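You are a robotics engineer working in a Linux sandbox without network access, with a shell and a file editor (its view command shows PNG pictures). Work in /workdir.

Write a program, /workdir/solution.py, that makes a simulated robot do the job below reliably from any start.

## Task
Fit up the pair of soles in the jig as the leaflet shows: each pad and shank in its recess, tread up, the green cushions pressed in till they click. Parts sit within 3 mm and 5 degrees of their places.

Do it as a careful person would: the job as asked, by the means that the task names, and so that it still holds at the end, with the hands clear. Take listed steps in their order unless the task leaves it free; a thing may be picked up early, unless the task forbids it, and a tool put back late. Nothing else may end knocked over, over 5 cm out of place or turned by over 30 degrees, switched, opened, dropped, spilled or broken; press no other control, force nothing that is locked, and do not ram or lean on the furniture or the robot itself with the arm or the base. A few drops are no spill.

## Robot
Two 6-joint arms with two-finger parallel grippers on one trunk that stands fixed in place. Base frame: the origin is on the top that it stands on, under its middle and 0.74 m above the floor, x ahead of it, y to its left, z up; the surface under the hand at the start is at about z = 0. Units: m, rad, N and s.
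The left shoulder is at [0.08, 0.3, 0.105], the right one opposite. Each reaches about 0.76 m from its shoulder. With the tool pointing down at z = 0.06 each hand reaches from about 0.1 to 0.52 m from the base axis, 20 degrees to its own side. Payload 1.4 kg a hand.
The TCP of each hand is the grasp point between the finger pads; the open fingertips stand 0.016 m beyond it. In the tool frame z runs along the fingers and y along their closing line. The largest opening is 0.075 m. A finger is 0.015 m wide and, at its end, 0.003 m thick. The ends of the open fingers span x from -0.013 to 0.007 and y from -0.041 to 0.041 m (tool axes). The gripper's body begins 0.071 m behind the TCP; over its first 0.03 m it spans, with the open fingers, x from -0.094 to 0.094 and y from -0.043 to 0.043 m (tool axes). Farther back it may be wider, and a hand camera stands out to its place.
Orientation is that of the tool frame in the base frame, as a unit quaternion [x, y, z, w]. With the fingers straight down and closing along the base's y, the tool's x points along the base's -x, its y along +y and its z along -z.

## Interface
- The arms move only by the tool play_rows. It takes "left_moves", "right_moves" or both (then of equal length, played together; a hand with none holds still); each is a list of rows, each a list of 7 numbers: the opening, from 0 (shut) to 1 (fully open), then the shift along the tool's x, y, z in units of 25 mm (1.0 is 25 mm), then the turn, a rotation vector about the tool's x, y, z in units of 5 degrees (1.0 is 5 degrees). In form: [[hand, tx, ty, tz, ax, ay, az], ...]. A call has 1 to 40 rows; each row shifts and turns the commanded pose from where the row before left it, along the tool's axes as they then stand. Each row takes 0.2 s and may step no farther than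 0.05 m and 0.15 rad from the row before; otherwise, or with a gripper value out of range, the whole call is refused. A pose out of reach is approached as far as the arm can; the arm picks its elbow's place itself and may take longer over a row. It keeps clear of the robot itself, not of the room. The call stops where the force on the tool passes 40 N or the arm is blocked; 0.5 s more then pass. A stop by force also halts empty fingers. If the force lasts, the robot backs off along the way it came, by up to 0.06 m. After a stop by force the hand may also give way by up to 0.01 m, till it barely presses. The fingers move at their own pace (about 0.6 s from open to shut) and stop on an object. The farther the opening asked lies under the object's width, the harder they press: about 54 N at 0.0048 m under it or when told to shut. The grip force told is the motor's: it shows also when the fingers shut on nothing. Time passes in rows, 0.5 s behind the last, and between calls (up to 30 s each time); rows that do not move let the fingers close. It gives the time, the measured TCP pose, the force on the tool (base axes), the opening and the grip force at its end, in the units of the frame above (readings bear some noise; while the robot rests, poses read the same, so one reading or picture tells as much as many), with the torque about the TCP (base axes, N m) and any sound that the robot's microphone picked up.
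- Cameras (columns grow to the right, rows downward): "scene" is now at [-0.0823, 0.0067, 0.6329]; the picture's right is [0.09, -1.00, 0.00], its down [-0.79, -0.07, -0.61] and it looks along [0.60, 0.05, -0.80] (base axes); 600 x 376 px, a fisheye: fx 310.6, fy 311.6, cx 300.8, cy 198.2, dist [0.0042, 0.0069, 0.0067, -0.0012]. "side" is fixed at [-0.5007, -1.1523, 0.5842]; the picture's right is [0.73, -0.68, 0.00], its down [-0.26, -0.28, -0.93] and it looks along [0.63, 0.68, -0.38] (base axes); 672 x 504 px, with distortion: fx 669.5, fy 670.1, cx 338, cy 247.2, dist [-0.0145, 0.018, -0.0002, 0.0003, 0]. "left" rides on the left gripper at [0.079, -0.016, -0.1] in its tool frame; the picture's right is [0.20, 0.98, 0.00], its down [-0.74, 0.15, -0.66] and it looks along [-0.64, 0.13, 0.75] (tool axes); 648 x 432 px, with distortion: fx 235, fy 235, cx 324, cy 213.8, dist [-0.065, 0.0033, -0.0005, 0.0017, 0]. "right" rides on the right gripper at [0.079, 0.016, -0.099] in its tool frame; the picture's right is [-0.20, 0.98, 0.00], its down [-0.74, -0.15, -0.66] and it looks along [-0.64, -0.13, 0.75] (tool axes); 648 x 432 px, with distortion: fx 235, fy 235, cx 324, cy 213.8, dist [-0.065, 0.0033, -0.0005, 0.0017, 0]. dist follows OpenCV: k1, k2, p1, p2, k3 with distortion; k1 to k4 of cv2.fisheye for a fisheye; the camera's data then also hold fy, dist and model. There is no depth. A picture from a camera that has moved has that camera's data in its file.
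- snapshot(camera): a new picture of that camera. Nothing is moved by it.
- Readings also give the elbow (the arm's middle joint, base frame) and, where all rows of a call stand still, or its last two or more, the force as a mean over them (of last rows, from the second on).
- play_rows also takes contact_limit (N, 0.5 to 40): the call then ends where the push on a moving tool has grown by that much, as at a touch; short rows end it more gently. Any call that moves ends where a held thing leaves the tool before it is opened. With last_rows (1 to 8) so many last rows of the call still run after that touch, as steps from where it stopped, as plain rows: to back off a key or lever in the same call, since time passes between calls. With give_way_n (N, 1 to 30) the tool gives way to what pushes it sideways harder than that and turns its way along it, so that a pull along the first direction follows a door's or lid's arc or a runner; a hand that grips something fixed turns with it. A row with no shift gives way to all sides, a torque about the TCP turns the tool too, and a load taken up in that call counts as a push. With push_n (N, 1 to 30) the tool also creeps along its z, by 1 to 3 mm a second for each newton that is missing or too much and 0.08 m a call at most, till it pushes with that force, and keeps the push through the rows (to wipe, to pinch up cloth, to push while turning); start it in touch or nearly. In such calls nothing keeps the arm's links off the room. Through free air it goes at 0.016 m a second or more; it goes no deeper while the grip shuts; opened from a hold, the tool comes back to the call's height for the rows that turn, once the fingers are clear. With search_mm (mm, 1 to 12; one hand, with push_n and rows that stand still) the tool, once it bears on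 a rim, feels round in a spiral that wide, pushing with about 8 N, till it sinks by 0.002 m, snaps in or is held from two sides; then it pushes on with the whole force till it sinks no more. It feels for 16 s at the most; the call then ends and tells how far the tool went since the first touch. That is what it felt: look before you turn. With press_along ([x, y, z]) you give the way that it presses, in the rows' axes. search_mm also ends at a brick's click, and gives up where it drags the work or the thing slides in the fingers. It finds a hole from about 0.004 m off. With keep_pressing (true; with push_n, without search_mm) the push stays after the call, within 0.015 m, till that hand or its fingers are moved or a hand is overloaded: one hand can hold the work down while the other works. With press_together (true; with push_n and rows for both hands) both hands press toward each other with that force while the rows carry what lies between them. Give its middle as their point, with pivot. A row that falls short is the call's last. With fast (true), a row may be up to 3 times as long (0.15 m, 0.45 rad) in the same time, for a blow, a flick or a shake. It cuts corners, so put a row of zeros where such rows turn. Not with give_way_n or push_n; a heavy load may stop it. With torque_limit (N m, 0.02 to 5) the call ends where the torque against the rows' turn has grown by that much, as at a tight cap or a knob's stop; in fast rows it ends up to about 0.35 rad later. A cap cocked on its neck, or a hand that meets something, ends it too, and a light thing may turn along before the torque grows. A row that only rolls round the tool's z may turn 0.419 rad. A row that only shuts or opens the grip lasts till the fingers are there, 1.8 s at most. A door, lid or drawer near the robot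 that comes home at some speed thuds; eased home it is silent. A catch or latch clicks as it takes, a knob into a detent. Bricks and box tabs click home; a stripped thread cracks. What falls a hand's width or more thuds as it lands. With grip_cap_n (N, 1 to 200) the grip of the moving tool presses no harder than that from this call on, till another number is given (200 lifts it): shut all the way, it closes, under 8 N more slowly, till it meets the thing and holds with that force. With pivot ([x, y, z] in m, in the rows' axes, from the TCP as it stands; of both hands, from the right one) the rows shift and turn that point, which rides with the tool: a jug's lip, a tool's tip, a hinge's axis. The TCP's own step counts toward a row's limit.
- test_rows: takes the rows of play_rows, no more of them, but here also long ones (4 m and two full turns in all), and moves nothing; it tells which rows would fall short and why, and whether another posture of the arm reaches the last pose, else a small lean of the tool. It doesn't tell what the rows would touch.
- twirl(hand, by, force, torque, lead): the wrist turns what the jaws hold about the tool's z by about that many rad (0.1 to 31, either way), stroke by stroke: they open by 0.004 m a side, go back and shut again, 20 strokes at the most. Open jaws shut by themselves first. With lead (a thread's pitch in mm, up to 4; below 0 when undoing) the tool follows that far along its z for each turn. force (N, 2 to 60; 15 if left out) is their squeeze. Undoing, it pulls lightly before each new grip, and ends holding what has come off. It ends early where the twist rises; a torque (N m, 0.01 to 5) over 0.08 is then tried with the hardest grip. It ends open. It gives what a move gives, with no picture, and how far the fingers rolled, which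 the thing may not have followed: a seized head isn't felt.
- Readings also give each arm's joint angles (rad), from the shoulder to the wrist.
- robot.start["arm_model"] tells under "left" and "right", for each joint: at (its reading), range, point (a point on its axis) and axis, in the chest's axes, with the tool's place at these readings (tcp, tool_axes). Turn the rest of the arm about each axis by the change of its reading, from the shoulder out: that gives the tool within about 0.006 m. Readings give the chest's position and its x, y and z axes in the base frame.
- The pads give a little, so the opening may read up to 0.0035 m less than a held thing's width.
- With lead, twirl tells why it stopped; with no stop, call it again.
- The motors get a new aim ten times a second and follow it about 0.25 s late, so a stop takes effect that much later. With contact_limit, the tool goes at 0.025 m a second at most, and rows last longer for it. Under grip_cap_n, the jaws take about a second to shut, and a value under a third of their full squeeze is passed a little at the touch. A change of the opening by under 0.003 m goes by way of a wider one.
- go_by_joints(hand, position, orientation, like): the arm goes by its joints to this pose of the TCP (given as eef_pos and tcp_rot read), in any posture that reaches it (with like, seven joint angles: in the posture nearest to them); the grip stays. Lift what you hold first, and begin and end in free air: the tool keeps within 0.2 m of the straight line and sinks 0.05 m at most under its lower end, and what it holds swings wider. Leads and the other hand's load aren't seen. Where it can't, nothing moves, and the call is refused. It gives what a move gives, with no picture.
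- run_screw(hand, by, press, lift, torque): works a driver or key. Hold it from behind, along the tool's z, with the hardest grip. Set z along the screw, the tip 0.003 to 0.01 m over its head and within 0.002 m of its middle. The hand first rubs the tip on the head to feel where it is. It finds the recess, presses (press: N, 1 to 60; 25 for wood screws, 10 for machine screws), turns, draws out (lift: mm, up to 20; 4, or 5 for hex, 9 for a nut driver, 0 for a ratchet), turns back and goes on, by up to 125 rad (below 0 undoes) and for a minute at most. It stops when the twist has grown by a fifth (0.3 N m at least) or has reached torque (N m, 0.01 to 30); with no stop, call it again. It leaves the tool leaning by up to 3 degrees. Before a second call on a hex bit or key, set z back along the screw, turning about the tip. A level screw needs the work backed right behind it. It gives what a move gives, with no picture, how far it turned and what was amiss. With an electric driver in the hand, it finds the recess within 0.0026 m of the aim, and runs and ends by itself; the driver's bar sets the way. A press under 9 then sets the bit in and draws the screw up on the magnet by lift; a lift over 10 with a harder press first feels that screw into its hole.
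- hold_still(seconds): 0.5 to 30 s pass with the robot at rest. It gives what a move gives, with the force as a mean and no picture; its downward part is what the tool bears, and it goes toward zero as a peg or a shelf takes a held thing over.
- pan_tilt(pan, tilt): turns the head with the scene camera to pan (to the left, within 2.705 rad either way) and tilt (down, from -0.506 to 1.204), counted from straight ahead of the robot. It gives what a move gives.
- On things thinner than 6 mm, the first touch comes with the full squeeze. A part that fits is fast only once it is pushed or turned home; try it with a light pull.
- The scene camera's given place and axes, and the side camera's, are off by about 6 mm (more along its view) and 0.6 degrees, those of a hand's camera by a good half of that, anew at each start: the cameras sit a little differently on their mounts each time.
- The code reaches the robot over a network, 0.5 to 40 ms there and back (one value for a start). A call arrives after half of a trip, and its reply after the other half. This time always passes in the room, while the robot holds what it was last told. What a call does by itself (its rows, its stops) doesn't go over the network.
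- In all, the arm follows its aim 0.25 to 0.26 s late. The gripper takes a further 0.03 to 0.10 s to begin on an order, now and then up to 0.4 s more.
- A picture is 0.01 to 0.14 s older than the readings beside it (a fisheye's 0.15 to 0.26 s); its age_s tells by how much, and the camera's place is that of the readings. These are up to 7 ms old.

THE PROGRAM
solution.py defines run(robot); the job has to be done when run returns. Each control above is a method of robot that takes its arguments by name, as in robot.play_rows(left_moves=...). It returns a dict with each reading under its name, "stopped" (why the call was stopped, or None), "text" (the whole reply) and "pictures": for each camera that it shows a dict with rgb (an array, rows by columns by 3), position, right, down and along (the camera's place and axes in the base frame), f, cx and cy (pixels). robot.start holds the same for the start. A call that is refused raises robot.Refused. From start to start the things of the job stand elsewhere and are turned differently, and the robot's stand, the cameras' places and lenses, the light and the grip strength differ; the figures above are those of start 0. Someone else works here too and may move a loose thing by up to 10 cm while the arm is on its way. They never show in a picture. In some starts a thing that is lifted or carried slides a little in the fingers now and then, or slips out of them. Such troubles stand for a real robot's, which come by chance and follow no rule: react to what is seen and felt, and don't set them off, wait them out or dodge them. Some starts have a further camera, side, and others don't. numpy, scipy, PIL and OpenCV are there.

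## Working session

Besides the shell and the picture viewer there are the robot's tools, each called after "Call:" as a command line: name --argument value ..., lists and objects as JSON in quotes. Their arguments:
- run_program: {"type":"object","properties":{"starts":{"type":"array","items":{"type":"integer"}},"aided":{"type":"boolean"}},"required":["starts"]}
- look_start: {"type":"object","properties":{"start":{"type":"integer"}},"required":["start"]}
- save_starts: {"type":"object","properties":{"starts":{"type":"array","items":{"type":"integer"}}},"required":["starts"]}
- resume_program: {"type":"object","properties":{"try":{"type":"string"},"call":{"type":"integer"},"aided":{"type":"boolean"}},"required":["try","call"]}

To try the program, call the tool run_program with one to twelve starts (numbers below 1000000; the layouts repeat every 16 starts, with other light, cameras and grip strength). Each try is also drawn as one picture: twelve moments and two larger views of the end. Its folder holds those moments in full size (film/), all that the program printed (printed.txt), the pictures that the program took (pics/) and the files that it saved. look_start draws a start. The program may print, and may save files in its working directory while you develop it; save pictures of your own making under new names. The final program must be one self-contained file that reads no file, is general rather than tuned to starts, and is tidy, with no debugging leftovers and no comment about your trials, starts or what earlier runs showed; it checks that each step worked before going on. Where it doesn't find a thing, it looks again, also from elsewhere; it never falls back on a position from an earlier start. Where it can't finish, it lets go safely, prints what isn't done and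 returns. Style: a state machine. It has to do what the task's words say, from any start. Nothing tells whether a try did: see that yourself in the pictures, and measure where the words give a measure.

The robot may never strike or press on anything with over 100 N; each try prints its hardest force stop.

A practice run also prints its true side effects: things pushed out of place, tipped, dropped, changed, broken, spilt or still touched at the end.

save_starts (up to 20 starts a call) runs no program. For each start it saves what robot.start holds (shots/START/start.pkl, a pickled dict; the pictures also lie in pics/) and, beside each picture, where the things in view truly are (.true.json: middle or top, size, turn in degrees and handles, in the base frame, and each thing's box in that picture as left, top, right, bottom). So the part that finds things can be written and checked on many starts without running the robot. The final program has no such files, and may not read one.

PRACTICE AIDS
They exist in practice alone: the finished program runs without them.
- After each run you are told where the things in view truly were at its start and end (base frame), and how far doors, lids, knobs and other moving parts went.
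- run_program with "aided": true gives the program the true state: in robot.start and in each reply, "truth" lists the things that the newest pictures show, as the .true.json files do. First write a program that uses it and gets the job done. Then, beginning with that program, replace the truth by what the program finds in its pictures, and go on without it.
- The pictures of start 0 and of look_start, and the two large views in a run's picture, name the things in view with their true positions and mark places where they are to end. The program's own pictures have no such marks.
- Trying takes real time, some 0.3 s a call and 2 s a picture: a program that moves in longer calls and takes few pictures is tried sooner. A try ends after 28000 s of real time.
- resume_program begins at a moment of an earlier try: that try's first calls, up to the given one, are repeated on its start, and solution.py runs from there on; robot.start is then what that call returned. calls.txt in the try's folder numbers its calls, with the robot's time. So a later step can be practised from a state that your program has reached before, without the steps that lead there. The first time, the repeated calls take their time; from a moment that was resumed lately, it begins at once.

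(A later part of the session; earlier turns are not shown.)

Call:
run_program --starts '[100,102,103,104,105,106,108,109,111,113,114,115]' --aided true

```text
start 100: the program ran to its end; ended at 1183 s after 817 calls; force stops 0; side effects: none; picture: runs/031_start100/film.png
truly, at the start (base frame, m): right midsole middle [0.37, -0.076, 0.012], turned -88.0 degrees; heel pad middle [0.407, -0.642, 0.006], turned 137.0 degrees; shank middle [0.594, 0.148, 0.005], turned -47.0 degrees; right outer pad middle [0.151, -0.62, 0.006], turned -77.0 degrees; right inner pad middle [0.297, 0.216, 0.006], turned -168.0 degrees; right toe pad middle [0.352, 0.121, 0.006], turned 175.0 degrees; left midsole middle [0.16, -0.471, 0.012], turned 99.0 degrees; heel pad middle [0.434, 0.044, 0.006], turned 10.0 degrees; shank middle [0.379, -0.77, 0.005], turned -48.0 degrees; left outer pad middle [0.466, 0.208, 0.006], turned -57.0 degrees; left inner pad middle [0.648, -0.659, 0.006], turned 28.0 degrees; left toe pad middle [0.28, -0.803, 0.006], turned 87.0 degrees; heel cushion middle [0.14, -0.147, 0.005], turned -82.0 degrees; heel cushion middle [0.257, -0.623, 0.005], turned -165.0 degrees; leaflet middle [0.656, -0.154, 0.133], turned -88.0 degrees
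truly, at the end (base frame, m): right midsole middle [0.369, -0.215, 0.022], turned -90.0 degrees; heel pad middle [0.265, -0.328, 0.036], turned -89.0 degrees; shank middle [0.357, -0.208, 0.035], turned -91.0 degrees; right outer pad middle [0.416, -0.191, 0.036], turned -90.0 degrees; right inner pad middle [0.427, -0.24, 0.036], turned -91.0 degrees; right toe pad middle [0.472, -0.218, 0.036], turned -91.0 degrees; left midsole middle [0.371, -0.325, 0.022], turned -90.0 degrees; heel pad middle [0.264, -0.212, 0.036], turned -90.0 degrees; shank middle [0.358, -0.331, 0.035], turned -89.0 degrees; left outer pad middle [0.417, -0.349, 0.036], turned -90.0 degrees; left inner pad middle [0.429, -0.301, 0.036], turned -90.0 degrees; left toe pad middle [0.474, -0.323, 0.036], turned -91.0 degrees; heel cushion middle [0.309, -0.212, 0.035], turned -79.0 degrees; heel cushion middle [0.311, -0.328, 0.035], turned -165.0 degrees
pick: a pose is out of the right arm's reach
pick: the fingers missed the inner pad
both soles are fitted up

start 102: the program ran to its end; ended at 1178 s after 818 calls; force stops 0; side effects: none; picture: runs/031_start102/film.png
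truly, at the start (base frame, m): right midsole middle [0.408, -0.083, 0.012], turned 84.0 degrees; heel pad middle [0.63, -0.671, 0.006], turned -129.0 degrees; shank middle [0.474, 0.05, 0.005], turned -114.0 degrees; right outer pad middle [0.197, -0.583, 0.006], turned -111.0 degrees; right inner pad middle [0.285, 0.042, 0.006], turned 164.0 degrees; right toe pad middle [0.214, -0.065, 0.006], turned -59.0 degrees; left midsole middle [0.16, -0.477, 0.012], turned 89.0 degrees; heel pad middle [0.357, 0.08, 0.006], turned -110.0 degrees; shank middle [0.392, -0.447, 0.005], turned 177.0 degrees; left outer pad middle [0.277, 0.177, 0.006], turned -79.0 degrees; left inner pad middle [0.358, -0.589, 0.006], turned -173.0 degrees; left toe pad middle [0.101, -0.621, 0.006], turned -85.0 degrees; heel cushion middle [0.582, 0.118, 0.005], turned -87.0 degrees; heel cushion middle [0.538, -0.527, 0.005], turned -173.0 degrees; leaflet middle [0.664, -0.251, 0.133], turned -89.0 degrees
truly, at the end (base frame, m): right midsole middle [0.37, -0.214, 0.022], turned -90.0 degrees; heel pad middle [0.263, -0.329, 0.036], turned -90.0 degrees; shank middle [0.358, -0.207, 0.035], turned -91.0 degrees; right outer pad middle [0.416, -0.189, 0.036], turned -91.0 degrees; right inner pad middle [0.428, -0.238, 0.036], turned -90.0 degrees; right toe pad middle [0.473, -0.215, 0.036], turned -90.0 degrees; left midsole middle [0.369, -0.325, 0.022], turned -89.0 degrees; heel pad middle [0.264, -0.212, 0.036], turned -90.0 degrees; shank middle [0.356, -0.332, 0.035], turned -89.0 degrees; left outer pad middle [0.416, -0.349, 0.036], turned -89.0 degrees; left inner pad middle [0.426, -0.301, 0.036], turned -90.0 degrees; left toe pad middle [0.472, -0.322, 0.036], turned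 -90.0 degrees; heel cushion middle [0.31, -0.211, 0.035], turned -98.0 degrees; heel cushion middle [0.31, -0.328, 0.035], turned -179.0 degrees
both soles are fitted up

start 103: the program ran to its end; ended at 1102 s after 775 calls; force stops 0; side effects: none; picture: runs/031_start103/film.png
truly, at the start (base frame, m): right midsole middle [0.38, -0.076, 0.012], turned -91.0 degrees; heel pad middle [0.167, -0.531, 0.006], turned -26.0 degrees; shank middle [0.508, 0.041, 0.005], turned 97.0 degrees; right outer pad middle [0.295, -0.709, 0.006], turned -115.0 degrees; right inner pad middle [0.346, 0.158, 0.006], turned 109.0 degrees; right toe pad middle [0.577, 0.056, 0.006], turned 79.0 degrees; left midsole middle [0.385, -0.483, 0.012], turned -87.0 degrees; heel pad middle [0.112, 0.012, 0.006], turned -79.0 degrees; shank middle [0.318, -0.603, 0.005], turned -169.0 degrees; left outer pad middle [0.202, 0.075, 0.006], turned 152.0 degrees; left inner pad middle [0.466, -0.641, 0.006], turned 88.0 degrees; left toe pad middle [0.307, -0.796, 0.006], turned -52.0 degrees; heel cushion middle [0.437, 0.079, 0.005], turned 116.0 degrees; heel cushion middle [0.208, -0.644, 0.005], turned 86.0 degrees; leaflet middle [0.655, -0.275, 0.133], turned -89.0 degrees
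truly, at the end (base frame, m): right midsole middle [0.371, -0.214, 0.022], turned -90.0 degrees; heel pad middle [0.263, -0.329, 0.036], turned -89.0 degrees; shank middle [0.358, -0.207, 0.035], turned -91.0 degrees; right outer pad middle [0.417, -0.19, 0.036], turned -91.0 degrees; right inner pad middle [0.428, -0.238, 0.036], turned -90.0 degrees; right toe pad middle [0.474, -0.216, 0.036], turned -90.0 degrees; left midsole middle [0.369, -0.325, 0.022], turned -89.0 degrees; heel pad middle [0.264, -0.211, 0.036], turned -91.0 degrees; shank middle [0.356, -0.331, 0.035], turned -89.0 degrees; left outer pad middle [0.416, -0.349, 0.036], turned -90.0 degrees; left inner pad middle [0.426, -0.301, 0.036], turned -90.0 degrees; left toe pad middle [0.472, -0.322, 0.036], turned -91.0 degrees; heel cushion middle [0.311, -0.211, 0.035], turned 125.0 degrees; heel cushion middle [0.309, -0.328, 0.035], turned 86.0 degrees
place: the left shank did not go into its recess
pick: the shank does not sit in the fingers as it should
recover: the right arm fell short: stopped in row 1 (right hand): the held thing left the tool; the commanded pose is now the measured one
both soles are fitted up

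start 104: the program ran to its end; ended at 1808 s after 1318 calls; force stops 0; side effects: none; picture: runs/031_start104/film.png
truly, at the start (base frame, m): right midsole middle [0.377, 0.269, 0.012], turned -87.0 degrees; heel pad middle [0.408, -0.366, 0.006], turned -158.0 degrees; shank middle [0.31, 0.367, 0.005], turned 124.0 degrees; right outer pad middle [0.196, -0.375, 0.006], turned -101.0 degrees; right inner pad middle [0.292, 0.461, 0.006], turned -27.0 degrees; right toe pad middle [0.133, 0.217, 0.006], turned 98.0 degrees; left midsole middle [0.33, -0.15, 0.012], turned 95.0 degrees; heel pad middle [0.551, 0.416, 0.006], turned 68.0 degrees; shank middle [0.553, -0.257, 0.005], turned 102.0 degrees; left outer pad middle [0.409, 0.45, 0.006], turned -89.0 degrees; left inner pad middle [0.313, -0.293, 0.006], turned -133.0 degrees; left toe pad middle [0.459, -0.267, 0.006], turned 138.0 degrees; heel cushion middle [0.548, 0.331, 0.005], turned -103.0 degrees; heel cushion middle [0.543, -0.338, 0.005], turned -118.0 degrees; leaflet middle [0.653, 0.016, 0.133], turned -90.0 degrees
truly, at the end (base frame, m): right midsole middle [0.371, 0.086, 0.022], turned -90.0 degrees; heel pad middle [0.263, -0.027, 0.036], turned -90.0 degrees; shank middle [0.358, 0.092, 0.035], turned -90.0 degrees; right outer pad middle [0.418, 0.109, 0.036], turned -90.0 degrees; right inner pad middle [0.428, 0.062, 0.037], turned -92.0 degrees; right toe pad middle [0.474, 0.084, 0.036], turned -90.0 degrees; left midsole middle [0.369, -0.025, 0.022], turned -90.0 degrees; heel pad middle [0.265, 0.089, 0.036], turned -92.0 degrees; shank middle [0.356, -0.031, 0.035], turned -91.0 degrees; left outer pad middle [0.415, -0.049, 0.036], turned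 -90.0 degrees; left inner pad middle [0.426, -0.001, 0.036], turned -90.0 degrees; left toe pad middle [0.472, -0.023, 0.036], turned -90.0 degrees; heel cushion middle [0.311, 0.089, 0.035], turned -100.0 degrees; heel cushion middle [0.309, -0.027, 0.035], turned -126.0 degrees; heel clamp plate middle [0.185, -0.88, 0.015], turned -90.0 degrees; plate rest middle [0.255, -0.88, 0.006], turned -90.0 degrees
pick: the right arm would come too near to the robot
pick: the fingers missed the cushion
pick: the fingers missed the heel pad
pick: the fingers missed the outer pad
pick: the fingers missed the outer pad
pick: the fingers missed the outer pad
pick: the fingers missed the outer pad
pick: the fingers missed the outer pad
pick: the fingers missed the outer pad
pick: the fingers missed the outer pad
pick: the fingers missed the outer pad
pick: the fingers missed the outer pad
pick: the fingers missed the outer pad
both soles are fitted up

start 105: the program ran to its end; ended at 1121 s after 796 calls; force stops 0; side effects: none; picture: runs/031_start105/film.png
truly, at the start (base frame, m): right midsole middle [0.397, -0.037, 0.012], turned -73.0 degrees; heel pad middle [0.431, -0.678, 0.006], turned 30.0 degrees; shank middle [0.22, 0.153, 0.005], turned -131.0 degrees; right outer pad middle [0.255, -0.634, 0.006], turned -115.0 degrees; right inner pad middle [0.587, 0.083, 0.006], turned 57.0 degrees; right toe pad middle [0.113, -0.02, 0.006], turned 91.0 degrees; left midsole middle [0.393, -0.501, 0.012], turned -99.0 degrees; heel pad middle [0.097, 0.142, 0.006], turned 96.0 degrees; shank middle [0.285, -0.715, 0.005], turned 45.0 degrees; left outer pad middle [0.291, 0.223, 0.006], turned -63.0 degrees; left inner pad middle [0.171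, -0.564, 0.006], turned -108.0 degrees; left toe pad middle [0.548, -0.737, 0.006], turned 22.0 degrees; heel cushion middle [0.391, 0.155, 0.005], turned -116.0 degrees; heel cushion middle [0.38, -0.611, 0.005], turned -168.0 degrees
truly, at the end (base frame, m): right midsole middle [0.369, -0.215, 0.022], turned -90.0 degrees; heel pad middle [0.263, -0.329, 0.036], turned -89.0 degrees; shank middle [0.356, -0.208, 0.035], turned -91.0 degrees; right outer pad middle [0.415, -0.191, 0.036], turned -91.0 degrees; right inner pad middle [0.426, -0.24, 0.036], turned -90.0 degrees; right toe pad middle [0.471, -0.217, 0.036], turned -89.0 degrees; left midsole middle [0.369, -0.325, 0.022], turned -89.0 degrees; heel pad middle [0.262, -0.212, 0.036], turned -91.0 degrees; shank middle [0.356, -0.332, 0.035], turned -89.0 degrees; left outer pad middle [0.416, -0.349, 0.036], turned -89.0 degrees; left inner pad middle [0.426, -0.301, 0.036], turned -90.0 degrees; left toe pad middle [0.471, -0.322, 0.036], turned -90.0 degrees; heel cushion middle [0.309, -0.212, 0.035], turned -67.0 degrees; heel cushion middle [0.309, -0.328, 0.035], turned -165.0 degrees
both soles are fitted up

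start 106: the program ran to its end; ended at 1492 s after 1203 calls; force stops 0; side effects: none; picture: runs/031_start106/film.png
truly, at the start (base frame, m): right midsole middle [0.374, 0.128, 0.012], turned -85.0 degrees; heel pad middle [0.288, -0.399, 0.006], turned 148.0 degrees; shank middle [0.273, 0.28, 0.005], turned -55.0 degrees; right outer pad middle [0.189, -0.347, 0.006], turned -123.0 degrees; right inner pad middle [0.366, 0.287, 0.006], turned -7.0 degrees; right toe pad middle [0.636, 0.183, 0.006], turned -73.0 degrees; left midsole middle [0.405, -0.267, 0.012], turned 79.0 degrees; heel pad middle [0.53, 0.375, 0.006], turned -112.0 degrees; shank middle [0.404, -0.424, 0.005], turned 100.0 degrees; left outer pad middle [0.14, 0.129, 0.006], turned 63.0 degrees; left inner pad middle [0.502, -0.411, 0.006], turned -5.0 degrees; left toe pad middle [0.377, -0.56, 0.006], turned 99.0 degrees; heel cushion middle [0.179, 0.232, 0.005], turned 47.0 degrees; heel cushion middle [0.107, -0.431, 0.005], turned -105.0 degrees; leaflet middle [0.658, -0.187, 0.133], turned -91.0 degrees
truly, at the end (base frame, m): right midsole middle [0.369, -0.014, 0.022], turned -90.0 degrees; heel pad middle [0.262, -0.24, 0.006], turned 159.0 degrees; shank middle [0.356, -0.007, 0.035], turned -89.0 degrees; right outer pad middle [0.415, 0.01, 0.036], turned -91.0 degrees; right inner pad middle [0.427, -0.037, 0.036], turned -90.0 degrees; right toe pad middle [0.472, -0.015, 0.036], turned -90.0 degrees; left midsole middle [0.371, -0.126, 0.022], turned -90.0 degrees; heel pad middle [0.263, -0.013, 0.036], turned -90.0 degrees; shank middle [0.358, -0.132, 0.035], turned -90.0 degrees; left outer pad middle [0.137, 0.128, 0.006], turned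 70.0 degrees; left inner pad middle [0.502, -0.411, 0.006], turned -5.0 degrees; left toe pad middle [0.393, -0.561, 0.006], turned 104.0 degrees; heel cushion middle [0.309, -0.012, 0.035], turned 47.0 degrees; heel cushion middle [0.311, -0.129, 0.035], turned -115.0 degrees; heel clamp plate middle [0.185, -0.98, 0.015], turned -90.0 degrees
pick: the right arm would come too near to the robot
pick: the right arm would come too near to the robot
pick: the right arm would come too near to the robot
pick: the right arm would come too near to the robot
pick: the right arm would come too near to the robot
set_down: the left arm fell short: stopped in row 12 (left hand): the held thing left the tool; the commanded pose is now the measured one
place: the left arm fell short: out of reach
find: no free path for the left arm
recover: the left arm fell short: out of reach
pick: the fingers missed the heel pad
pick: the fingers missed the heel pad
pick: the fingers missed the toe pad
pick: the fingers missed the toe pad
pick: the fingers missed the inner pad
pick: the fingers missed the inner pad
pick: the fingers missed the heel pad
pick: the fingers missed the heel pad
pick: the fingers missed the toe pad
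pick: the fingers missed the toe pad
pick: the fingers missed the inner pad
pick: the fingers missed the inner pad
pick: the fingers missed the outer pad
pick: the fingers missed the outer pad
pick: the fingers missed the heel pad
pick: the fingers missed the heel pad
pick: the fingers missed the toe pad
recover: no free path for the right arm
pick: the fingers missed the inner pad
recover: no free path for the right arm
recover: the right arm fell short: out of reach
not done: left toe pad not in place, left inner pad not in place, left outer pad not in place, left heel pad not in place

start 108: the program ran to its end; ended at 1127 s after 770 calls; force stops 0; side effects: none; picture: runs/031_start108/film.png
truly, at the start (base frame, m): right midsole middle [0.287, -0.056, 0.012], turned -85.0 degrees; heel pad middle [0.447, -0.792, 0.006], turned -164.0 degrees; shank middle [0.381, 0.167, 0.005], turned 57.0 degrees; right outer pad middle [0.16, -0.576, 0.006], turned -117.0 degrees; right inner pad middle [0.223, 0.15, 0.006], turned 133.0 degrees; right toe pad middle [0.222, 0.059, 0.006], turned 144.0 degrees; left midsole middle [0.366, -0.472, 0.012], turned -90.0 degrees; heel pad middle [0.404, 0.067, 0.006], turned -10.0 degrees; shank middle [0.637, -0.709, 0.005], turned -64.0 degrees; left outer pad middle [0.539, 0.072, 0.006], turned -137.0 degrees; left inner pad middle [0.423, -0.587, 0.006], turned 39.0 degrees; left toe pad middle [0.217, -0.749, 0.006], turned 19.0 degrees; heel cushion middle [0.379, 0.231, 0.005], turned 18.0 degrees; heel cushion middle [0.549, -0.592, 0.005], turned 8.0 degrees
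truly, at the end (base frame, m): right midsole middle [0.369, -0.215, 0.022], turned -90.0 degrees; heel pad middle [0.262, -0.328, 0.036], turned -90.0 degrees; shank middle [0.356, -0.208, 0.035], turned -90.0 degrees; right outer pad middle [0.415, -0.191, 0.036], turned -91.0 degrees; right inner pad middle [0.427, -0.239, 0.036], turned -90.0 degrees; right toe pad middle [0.472, -0.218, 0.036], turned -90.0 degrees; left midsole middle [0.369, -0.325, 0.022], turned -90.0 degrees; heel pad middle [0.263, -0.212, 0.036], turned -90.0 degrees; shank middle [0.356, -0.332, 0.035], turned -89.0 degrees; left outer pad middle [0.415, -0.349, 0.036], turned -90.0 degrees; left inner pad middle [0.426, -0.301, 0.036], turned -89.0 degrees; left toe pad middle [0.471, -0.322, 0.036], turned -90.0 degrees; heel cushion middle [0.309, -0.213, 0.035], turned 7.0 degrees; heel cushion middle [0.309, -0.328, 0.035], turned -3.0 degrees
both soles are fitted up

start 109: the program ran to its end; ended at 2026 s after 943 calls; force stops 0; side effects: none; picture: runs/031_start109/film.png
truly, at the start (base frame, m): right midsole middle [0.37, 0.124, 0.012], turned -88.0 degrees; heel pad middle [0.36, -0.524, 0.006], turned -17.0 degrees; shank middle [0.621, 0.238, 0.005], turned -61.0 degrees; right outer pad middle [0.206, -0.478, 0.006], turned -112.0 degrees; right inner pad middle [0.116, 0.194, 0.006], turned -105.0 degrees; right toe pad middle [0.367, 0.453, 0.006], turned 114.0 degrees; left midsole middle [0.343, -0.285, 0.012], turned -102.0 degrees; heel pad middle [0.301, 0.303, 0.006], turned 66.0 degrees; shank middle [0.261, -0.404, 0.005], turned -168.0 degrees; left outer pad middle [0.463, 0.225, 0.006], turned -44.0 degrees; left inner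 pad middle [0.621, -0.412, 0.006], turned 98.0 degrees; left toe pad middle [0.364, -0.427, 0.006], turned -10.0 degrees; heel cushion middle [0.485, 0.316, 0.005], turned 23.0 degrees; heel cushion middle [0.459, -0.467, 0.005], turned -174.0 degrees; leaflet middle [0.645, -0.039, 0.133], turned -91.0 degrees
truly, at the end (base frame, m): right midsole middle [0.37, -0.015, 0.022], turned -90.0 degrees; heel pad middle [0.263, -0.127, 0.036], turned -90.0 degrees; shank middle [0.357, -0.008, 0.035], turned -91.0 degrees; right outer pad middle [0.416, 0.009, 0.036], turned -90.0 degrees; right inner pad middle [0.116, 0.194, 0.006], turned -105.0 degrees; right toe pad middle [0.473, -0.016, 0.036], turned -90.0 degrees; left midsole middle [0.369, -0.125, 0.022], turned -90.0 degrees; heel pad middle [0.264, -0.012, 0.036], turned -91.0 degrees; shank middle [0.356, -0.131, 0.035], turned -91.0 degrees; left outer pad middle [0.415, -0.149, 0.036], turned -90.0 degrees; left inner pad middle [0.426, -0.101, 0.037], turned -91.0 degrees; left toe pad middle [0.472, -0.123, 0.036], turned -90.0 degrees; heel cushion middle [0.31, -0.012, 0.035], turned 23.0 degrees; heel cushion middle [0.309, -0.128, 0.035], turned -175.0 degrees; heel clamp plate middle [0.185, -0.98, 0.015], turned -90.0 degrees
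place: the right shank did not go into its recess
pick: the right arm would come too near to the robot
fetch: neither arm can get at the right inner pad
fetch: neither arm can get at the right inner pad
fetch: neither arm can get at the right inner pad
fetch: neither arm can get at the right inner pad
fetch: neither arm can get at the right inner pad
fetch: neither arm can get at the right inner pad
fetch: neither arm can get at the right inner pad
fetch: neither arm can get at the right inner pad
fetch: neither arm can get at the right inner pad
fetch: neither arm can get at the right inner pad
fetch: neither arm can get at the right inner pad
fetch: neither arm can get at the right inner pad
fetch: neither arm can get at the right inner pad
fetch: neither arm can get at the right inner pad
fetch: neither arm can get at the right inner pad
fetch: neither arm can get at the right inner pad
fetch: neither arm can get at the right inner pad
fetch: neither arm can get at the right inner pad
fetch: neither arm can get at the right inner pad
fetch: neither arm can get at the right inner pad
fetch: neither arm can get at the right inner pad
fetch: neither arm can get at the right inner pad
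fetch: neither arm can get at the right inner pad
fetch: neither arm can get at the right inner pad
fetch: neither arm can get at the right inner pad
fetch: neither arm can get at the right inner pad
fetch: neither arm can get at the right inner pad
fetch: neither arm can get at the right inner pad
not done: right inner pad not in place

start 111: the program ran to its end; ended at 1156 s after 802 calls; force stops 0; side effects: none; picture: runs/031_start111/film.png
truly, at the start (base frame, m): right midsole middle [0.37, 0.124, 0.012], turned -88.0 degrees; heel pad middle [0.393, -0.388, 0.006], turned -36.0 degrees; shank middle [0.417, 0.463, 0.005], turned 155.0 degrees; right outer pad middle [0.216, -0.406, 0.006], turned -102.0 degrees; right inner pad middle [0.455, 0.243, 0.006], turned 99.0 degrees; right toe pad middle [0.284, 0.287, 0.006], turned -33.0 degrees; left midsole middle [0.35, -0.276, 0.012], turned -93.0 degrees; heel pad middle [0.176, 0.309, 0.006], turned 163.0 degrees; shank middle [0.542, -0.573, 0.005], turned 47.0 degrees; left outer pad middle [0.573, 0.262, 0.006], turned -41.0 degrees; left inner pad middle [0.599, -0.353, 0.006], turned -98.0 degrees; left toe pad middle [0.301, -0.392, 0.006], turned -70.0 degrees; heel cushion middle [0.357, 0.212, 0.005], turned 177.0 degrees; heel cushion middle [0.294, -0.487, 0.005], turned -53.0 degrees
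truly, at the end (base frame, m): right midsole middle [0.369, -0.014, 0.022], turned -90.0 degrees; heel pad middle [0.264, -0.129, 0.036], turned -91.0 degrees; shank middle [0.356, -0.007, 0.035], turned -91.0 degrees; right outer pad middle [0.416, 0.01, 0.036], turned -91.0 degrees; right inner pad middle [0.426, -0.039, 0.036], turned -90.0 degrees; right toe pad middle [0.472, -0.017, 0.036], turned -91.0 degrees; left midsole middle [0.371, -0.126, 0.022], turned -90.0 degrees; heel pad middle [0.263, -0.011, 0.036], turned -92.0 degrees; shank middle [0.358, -0.133, 0.035], turned -90.0 degrees; left outer pad middle [0.417, -0.15, 0.036], turned -90.0 degrees; left inner pad middle [0.428, -0.102, 0.036], turned -91.0 degrees; left toe pad middle [0.473, -0.124, 0.036], turned -90.0 degrees; heel cushion middle [0.309, -0.011, 0.035], turned 176.0 degrees; heel cushion middle [0.311, -0.129, 0.035], turned -41.0 degrees; heel clamp plate middle [0.185, -0.98, 0.015], turned -90.0 degrees
pick: the left arm would come too near to the robot
both soles are fitted up

start 113: the program ran to its end; ended at 1225 s after 856 calls; force stops 0; side effects: none; picture: runs/031_start113/film.png
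truly, at the start (base frame, m): right midsole middle [0.37, 0.224, 0.012], turned -88.0 degrees; heel pad middle [0.17, -0.208, 0.006], turned 118.0 degrees; shank middle [0.426, 0.547, 0.005], turned -90.0 degrees; right outer pad middle [0.266, -0.386, 0.006], turned -106.0 degrees; right inner pad middle [0.15, 0.262, 0.006], turned -119.0 degrees; right toe pad middle [0.132, 0.062, 0.006], turned 14.0 degrees; left midsole middle [0.352, -0.206, 0.012], turned -91.0 degrees; heel pad middle [0.379, 0.346, 0.006], turned 100.0 degrees; shank middle [0.345, -0.446, 0.005], turned 67.0 degrees; left outer pad middle [0.526, 0.341, 0.006], turned -135.0 degrees; left inner pad middle [0.494, -0.31, 0.006], turned 67.0 degrees; left toe pad middle [0.148, -0.077, 0.006], turned -63.0 degrees; heel cushion middle [0.525, 0.408, 0.005], turned 5.0 degrees; heel cushion middle [0.241, -0.31, 0.005], turned 19.0 degrees; leaflet middle [0.644, 0.004, 0.133], turned -91.0 degrees
truly, at the end (base frame, m): right midsole middle [0.369, 0.086, 0.022], turned -89.0 degrees; heel pad middle [0.263, -0.027, 0.036], turned -91.0 degrees; shank middle [0.357, 0.092, 0.035], turned -90.0 degrees; right outer pad middle [0.415, 0.111, 0.036], turned -89.0 degrees; right inner pad middle [0.427, 0.063, 0.037], turned -91.0 degrees; right toe pad middle [0.472, 0.086, 0.036], turned -90.0 degrees; left midsole middle [0.369, -0.025, 0.022], turned -90.0 degrees; heel pad middle [0.263, 0.087, 0.036], turned -89.0 degrees; shank middle [0.357, -0.032, 0.035], turned -90.0 degrees; left outer pad middle [0.415, -0.049, 0.036], turned -89.0 degrees; left inner pad middle [0.426, -0.001, 0.036], turned -90.0 degrees; left toe pad middle [0.472, -0.023, 0.036], turned -90.0 degrees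; heel cushion middle [0.309, 0.088, 0.035], turned -1.0 degrees; heel cushion middle [0.309, -0.027, 0.035], turned 20.0 degrees; heel clamp plate middle [0.185, -0.88, 0.015], turned -90.0 degrees; plate rest middle [0.255, -0.88, 0.006], turned -90.0 degrees
pick: the left arm would come too near to the robot
pick: the left arm would come too near to the robot
pick: the left arm would come too near to the robot
fetch: the left arm would come too near to the robot
fetch: the left arm would come too near to the robot
the right inner pad does not sit in its place
both soles are fitted up

start 114: the program ran to its end; ended at 1141 s after 747 calls; force stops 0; side effects: none; picture: runs/031_start114/film.png
truly, at the start (base frame, m): right midsole middle [0.37, 0.124, 0.012], turned -88.0 degrees; heel pad middle [0.645, -0.41, 0.006], turned -106.0 degrees; shank middle [0.099, 0.174, 0.005], turned -149.0 degrees; right outer pad middle [0.299, -0.499, 0.006], turned -72.0 degrees; right inner pad middle [0.36, 0.341, 0.006], turned -44.0 degrees; right toe pad middle [0.261, 0.375, 0.006], turned 40.0 degrees; left midsole middle [0.353, -0.262, 0.012], turned 86.0 degrees; heel pad middle [0.101, 0.023, 0.006], turned 129.0 degrees; shank middle [0.426, -0.48, 0.005], turned 30.0 degrees; left outer pad middle [0.558, 0.191, 0.006], turned -48.0 degrees; left inner pad middle [0.539, -0.443, 0.006], turned 135.0 degrees; left toe pad middle [0.368, -0.389, 0.006], turned -40.0 degrees; heel cushion middle [0.371, 0.231, 0.005], turned -96.0 degrees; heel cushion middle [0.172, -0.471, 0.005], turned -111.0 degrees; leaflet middle [0.642, -0.079, 0.133], turned -86.0 degrees
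truly, at the end (base frame, m): right midsole middle [0.371, -0.014, 0.022], turned -90.0 degrees; heel pad middle [0.263, -0.128, 0.036], turned -90.0 degrees; shank middle [0.358, -0.007, 0.035], turned -90.0 degrees; right outer pad middle [0.417, 0.01, 0.036], turned -91.0 degrees; right inner pad middle [0.429, -0.038, 0.036], turned -90.0 degrees; right toe pad middle [0.473, -0.015, 0.036], turned -90.0 degrees; left midsole middle [0.369, -0.126, 0.022], turned -90.0 degrees; heel pad middle [0.265, -0.011, 0.036], turned -91.0 degrees; shank middle [0.357, -0.132, 0.035], turned -91.0 degrees; left outer pad middle [0.416, -0.15, 0.036], turned -91.0 degrees; left inner pad middle [0.426, -0.103, 0.036], turned -91.0 degrees; left toe pad middle [0.471, -0.125, 0.036], turned -91.0 degrees; heel cushion middle [0.311, -0.011, 0.035], turned -97.0 degrees; heel cushion middle [0.309, -0.128, 0.035], turned -111.0 degrees; heel clamp plate middle [0.185, -0.98, 0.015], turned -90.0 degrees
both soles are fitted up

start 115: the program ran to its end; ended at 1135 s after 776 calls; force stops 0; side effects: none; picture: runs/031_start115/film.png
truly, at the start (base frame, m): right midsole middle [0.275, 0.311, 0.012], turned -93.0 degrees; heel pad middle [0.429, -0.356, 0.006], turned -14.0 degrees; shank middle [0.219, 0.65, 0.005], turned 151.0 degrees; right outer pad middle [0.263, -0.175, 0.006], turned -132.0 degrees; right inner pad middle [0.495, 0.406, 0.006], turned 57.0 degrees; right toe pad middle [0.379, 0.6, 0.006], turned -113.0 degrees; left midsole middle [0.235, -0.047, 0.012], turned -86.0 degrees; heel pad middle [0.258, 0.529, 0.006], turned 132.0 degrees; shank middle [0.413, -0.05, 0.005], turned -61.0 degrees; left outer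 pad middle [0.681, 0.458, 0.006], turned 83.0 degrees; left inner pad middle [0.395, -0.255, 0.006], turned 134.0 degrees; left toe pad middle [0.526, -0.224, 0.006], turned 142.0 degrees; heel cushion middle [0.308, 0.442, 0.005], turned -169.0 degrees; heel cushion middle [0.522, -0.094, 0.005], turned 29.0 degrees
truly, at the end (base frame, m): right midsole middle [0.371, 0.185, 0.022], turned -90.0 degrees; heel pad middle [0.263, 0.072, 0.036], turned -90.0 degrees; shank middle [0.358, 0.193, 0.035], turned -90.0 degrees; right outer pad middle [0.418, 0.21, 0.036], turned -91.0 degrees; right inner pad middle [0.428, 0.161, 0.036], turned -90.0 degrees; right toe pad middle [0.473, 0.184, 0.036], turned -90.0 degrees; left midsole middle [0.369, 0.075, 0.022], turned -90.0 degrees; heel pad middle [0.265, 0.188, 0.036], turned -90.0 degrees; shank middle [0.356, 0.069, 0.035], turned -90.0 degrees; left outer pad middle [0.415, 0.051, 0.036], turned -90.0 degrees; left inner pad middle [0.427, 0.099, 0.036], turned -90.0 degrees; left toe pad middle [0.471, 0.077, 0.036], turned -90.0 degrees; heel cushion middle [0.311, 0.188, 0.035], turned -158.0 degrees; heel cushion middle [0.309, 0.073, 0.035], turned 26.0 degrees; heel clamp plate middle [0.185, -0.78, 0.015], turned -90.0 degrees; plate rest middle [0.255, -0.78, 0.006], turned -90.0 degrees
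both soles are fitted up
```

```bash
cd /workdir; ls; wc -l src/*.py; ls runs 2>/dev/null | tail -30; ls -d */ | head -50
```

```text
build.sh
dev
pics
runs
shots
solution.py
src
src_bak1
src_bak2
src_bak3
src_bak4
src_bak5
src_bak6
start0
v
    55 src/d0_head.py
    30 src/e1.py
    31 src/e10.py
    34 src/e11.py
    21 src/e12.py
    61 src/e2.py
    23 src/e3.py
    24 src/e4.py
    15 src/e5.py
    19 src/e6.py
    81 src/e7.py
    11 src/e8.py
    38 src/e9.py
   344 src/p1_geo.py
   340 src/p2_see.py
   535 src/p3_arm.py
   264 src/p4_plan.py
   648 src/p5_job.py
  2574 total
028_start56
028_start57
028_start58
028_start63
029_start67
029_start69
029_start75
029_start77
030_start80
030_start83
030_start84
030_start85
030_start87
030_start91
030_start92
030_start93
030_start94
030_start99
031_start100
031_start102
031_start103
031_start104
031_start105
031_start106
031_start108
031_start109
031_start111
031_start113
031_start114
031_start115
dev/
pics/
runs/
shots/
src/
src_bak1/
src_bak2/
src_bak3/
src_bak4/
src_bak5/
src_bak6/
start0/
v/
```

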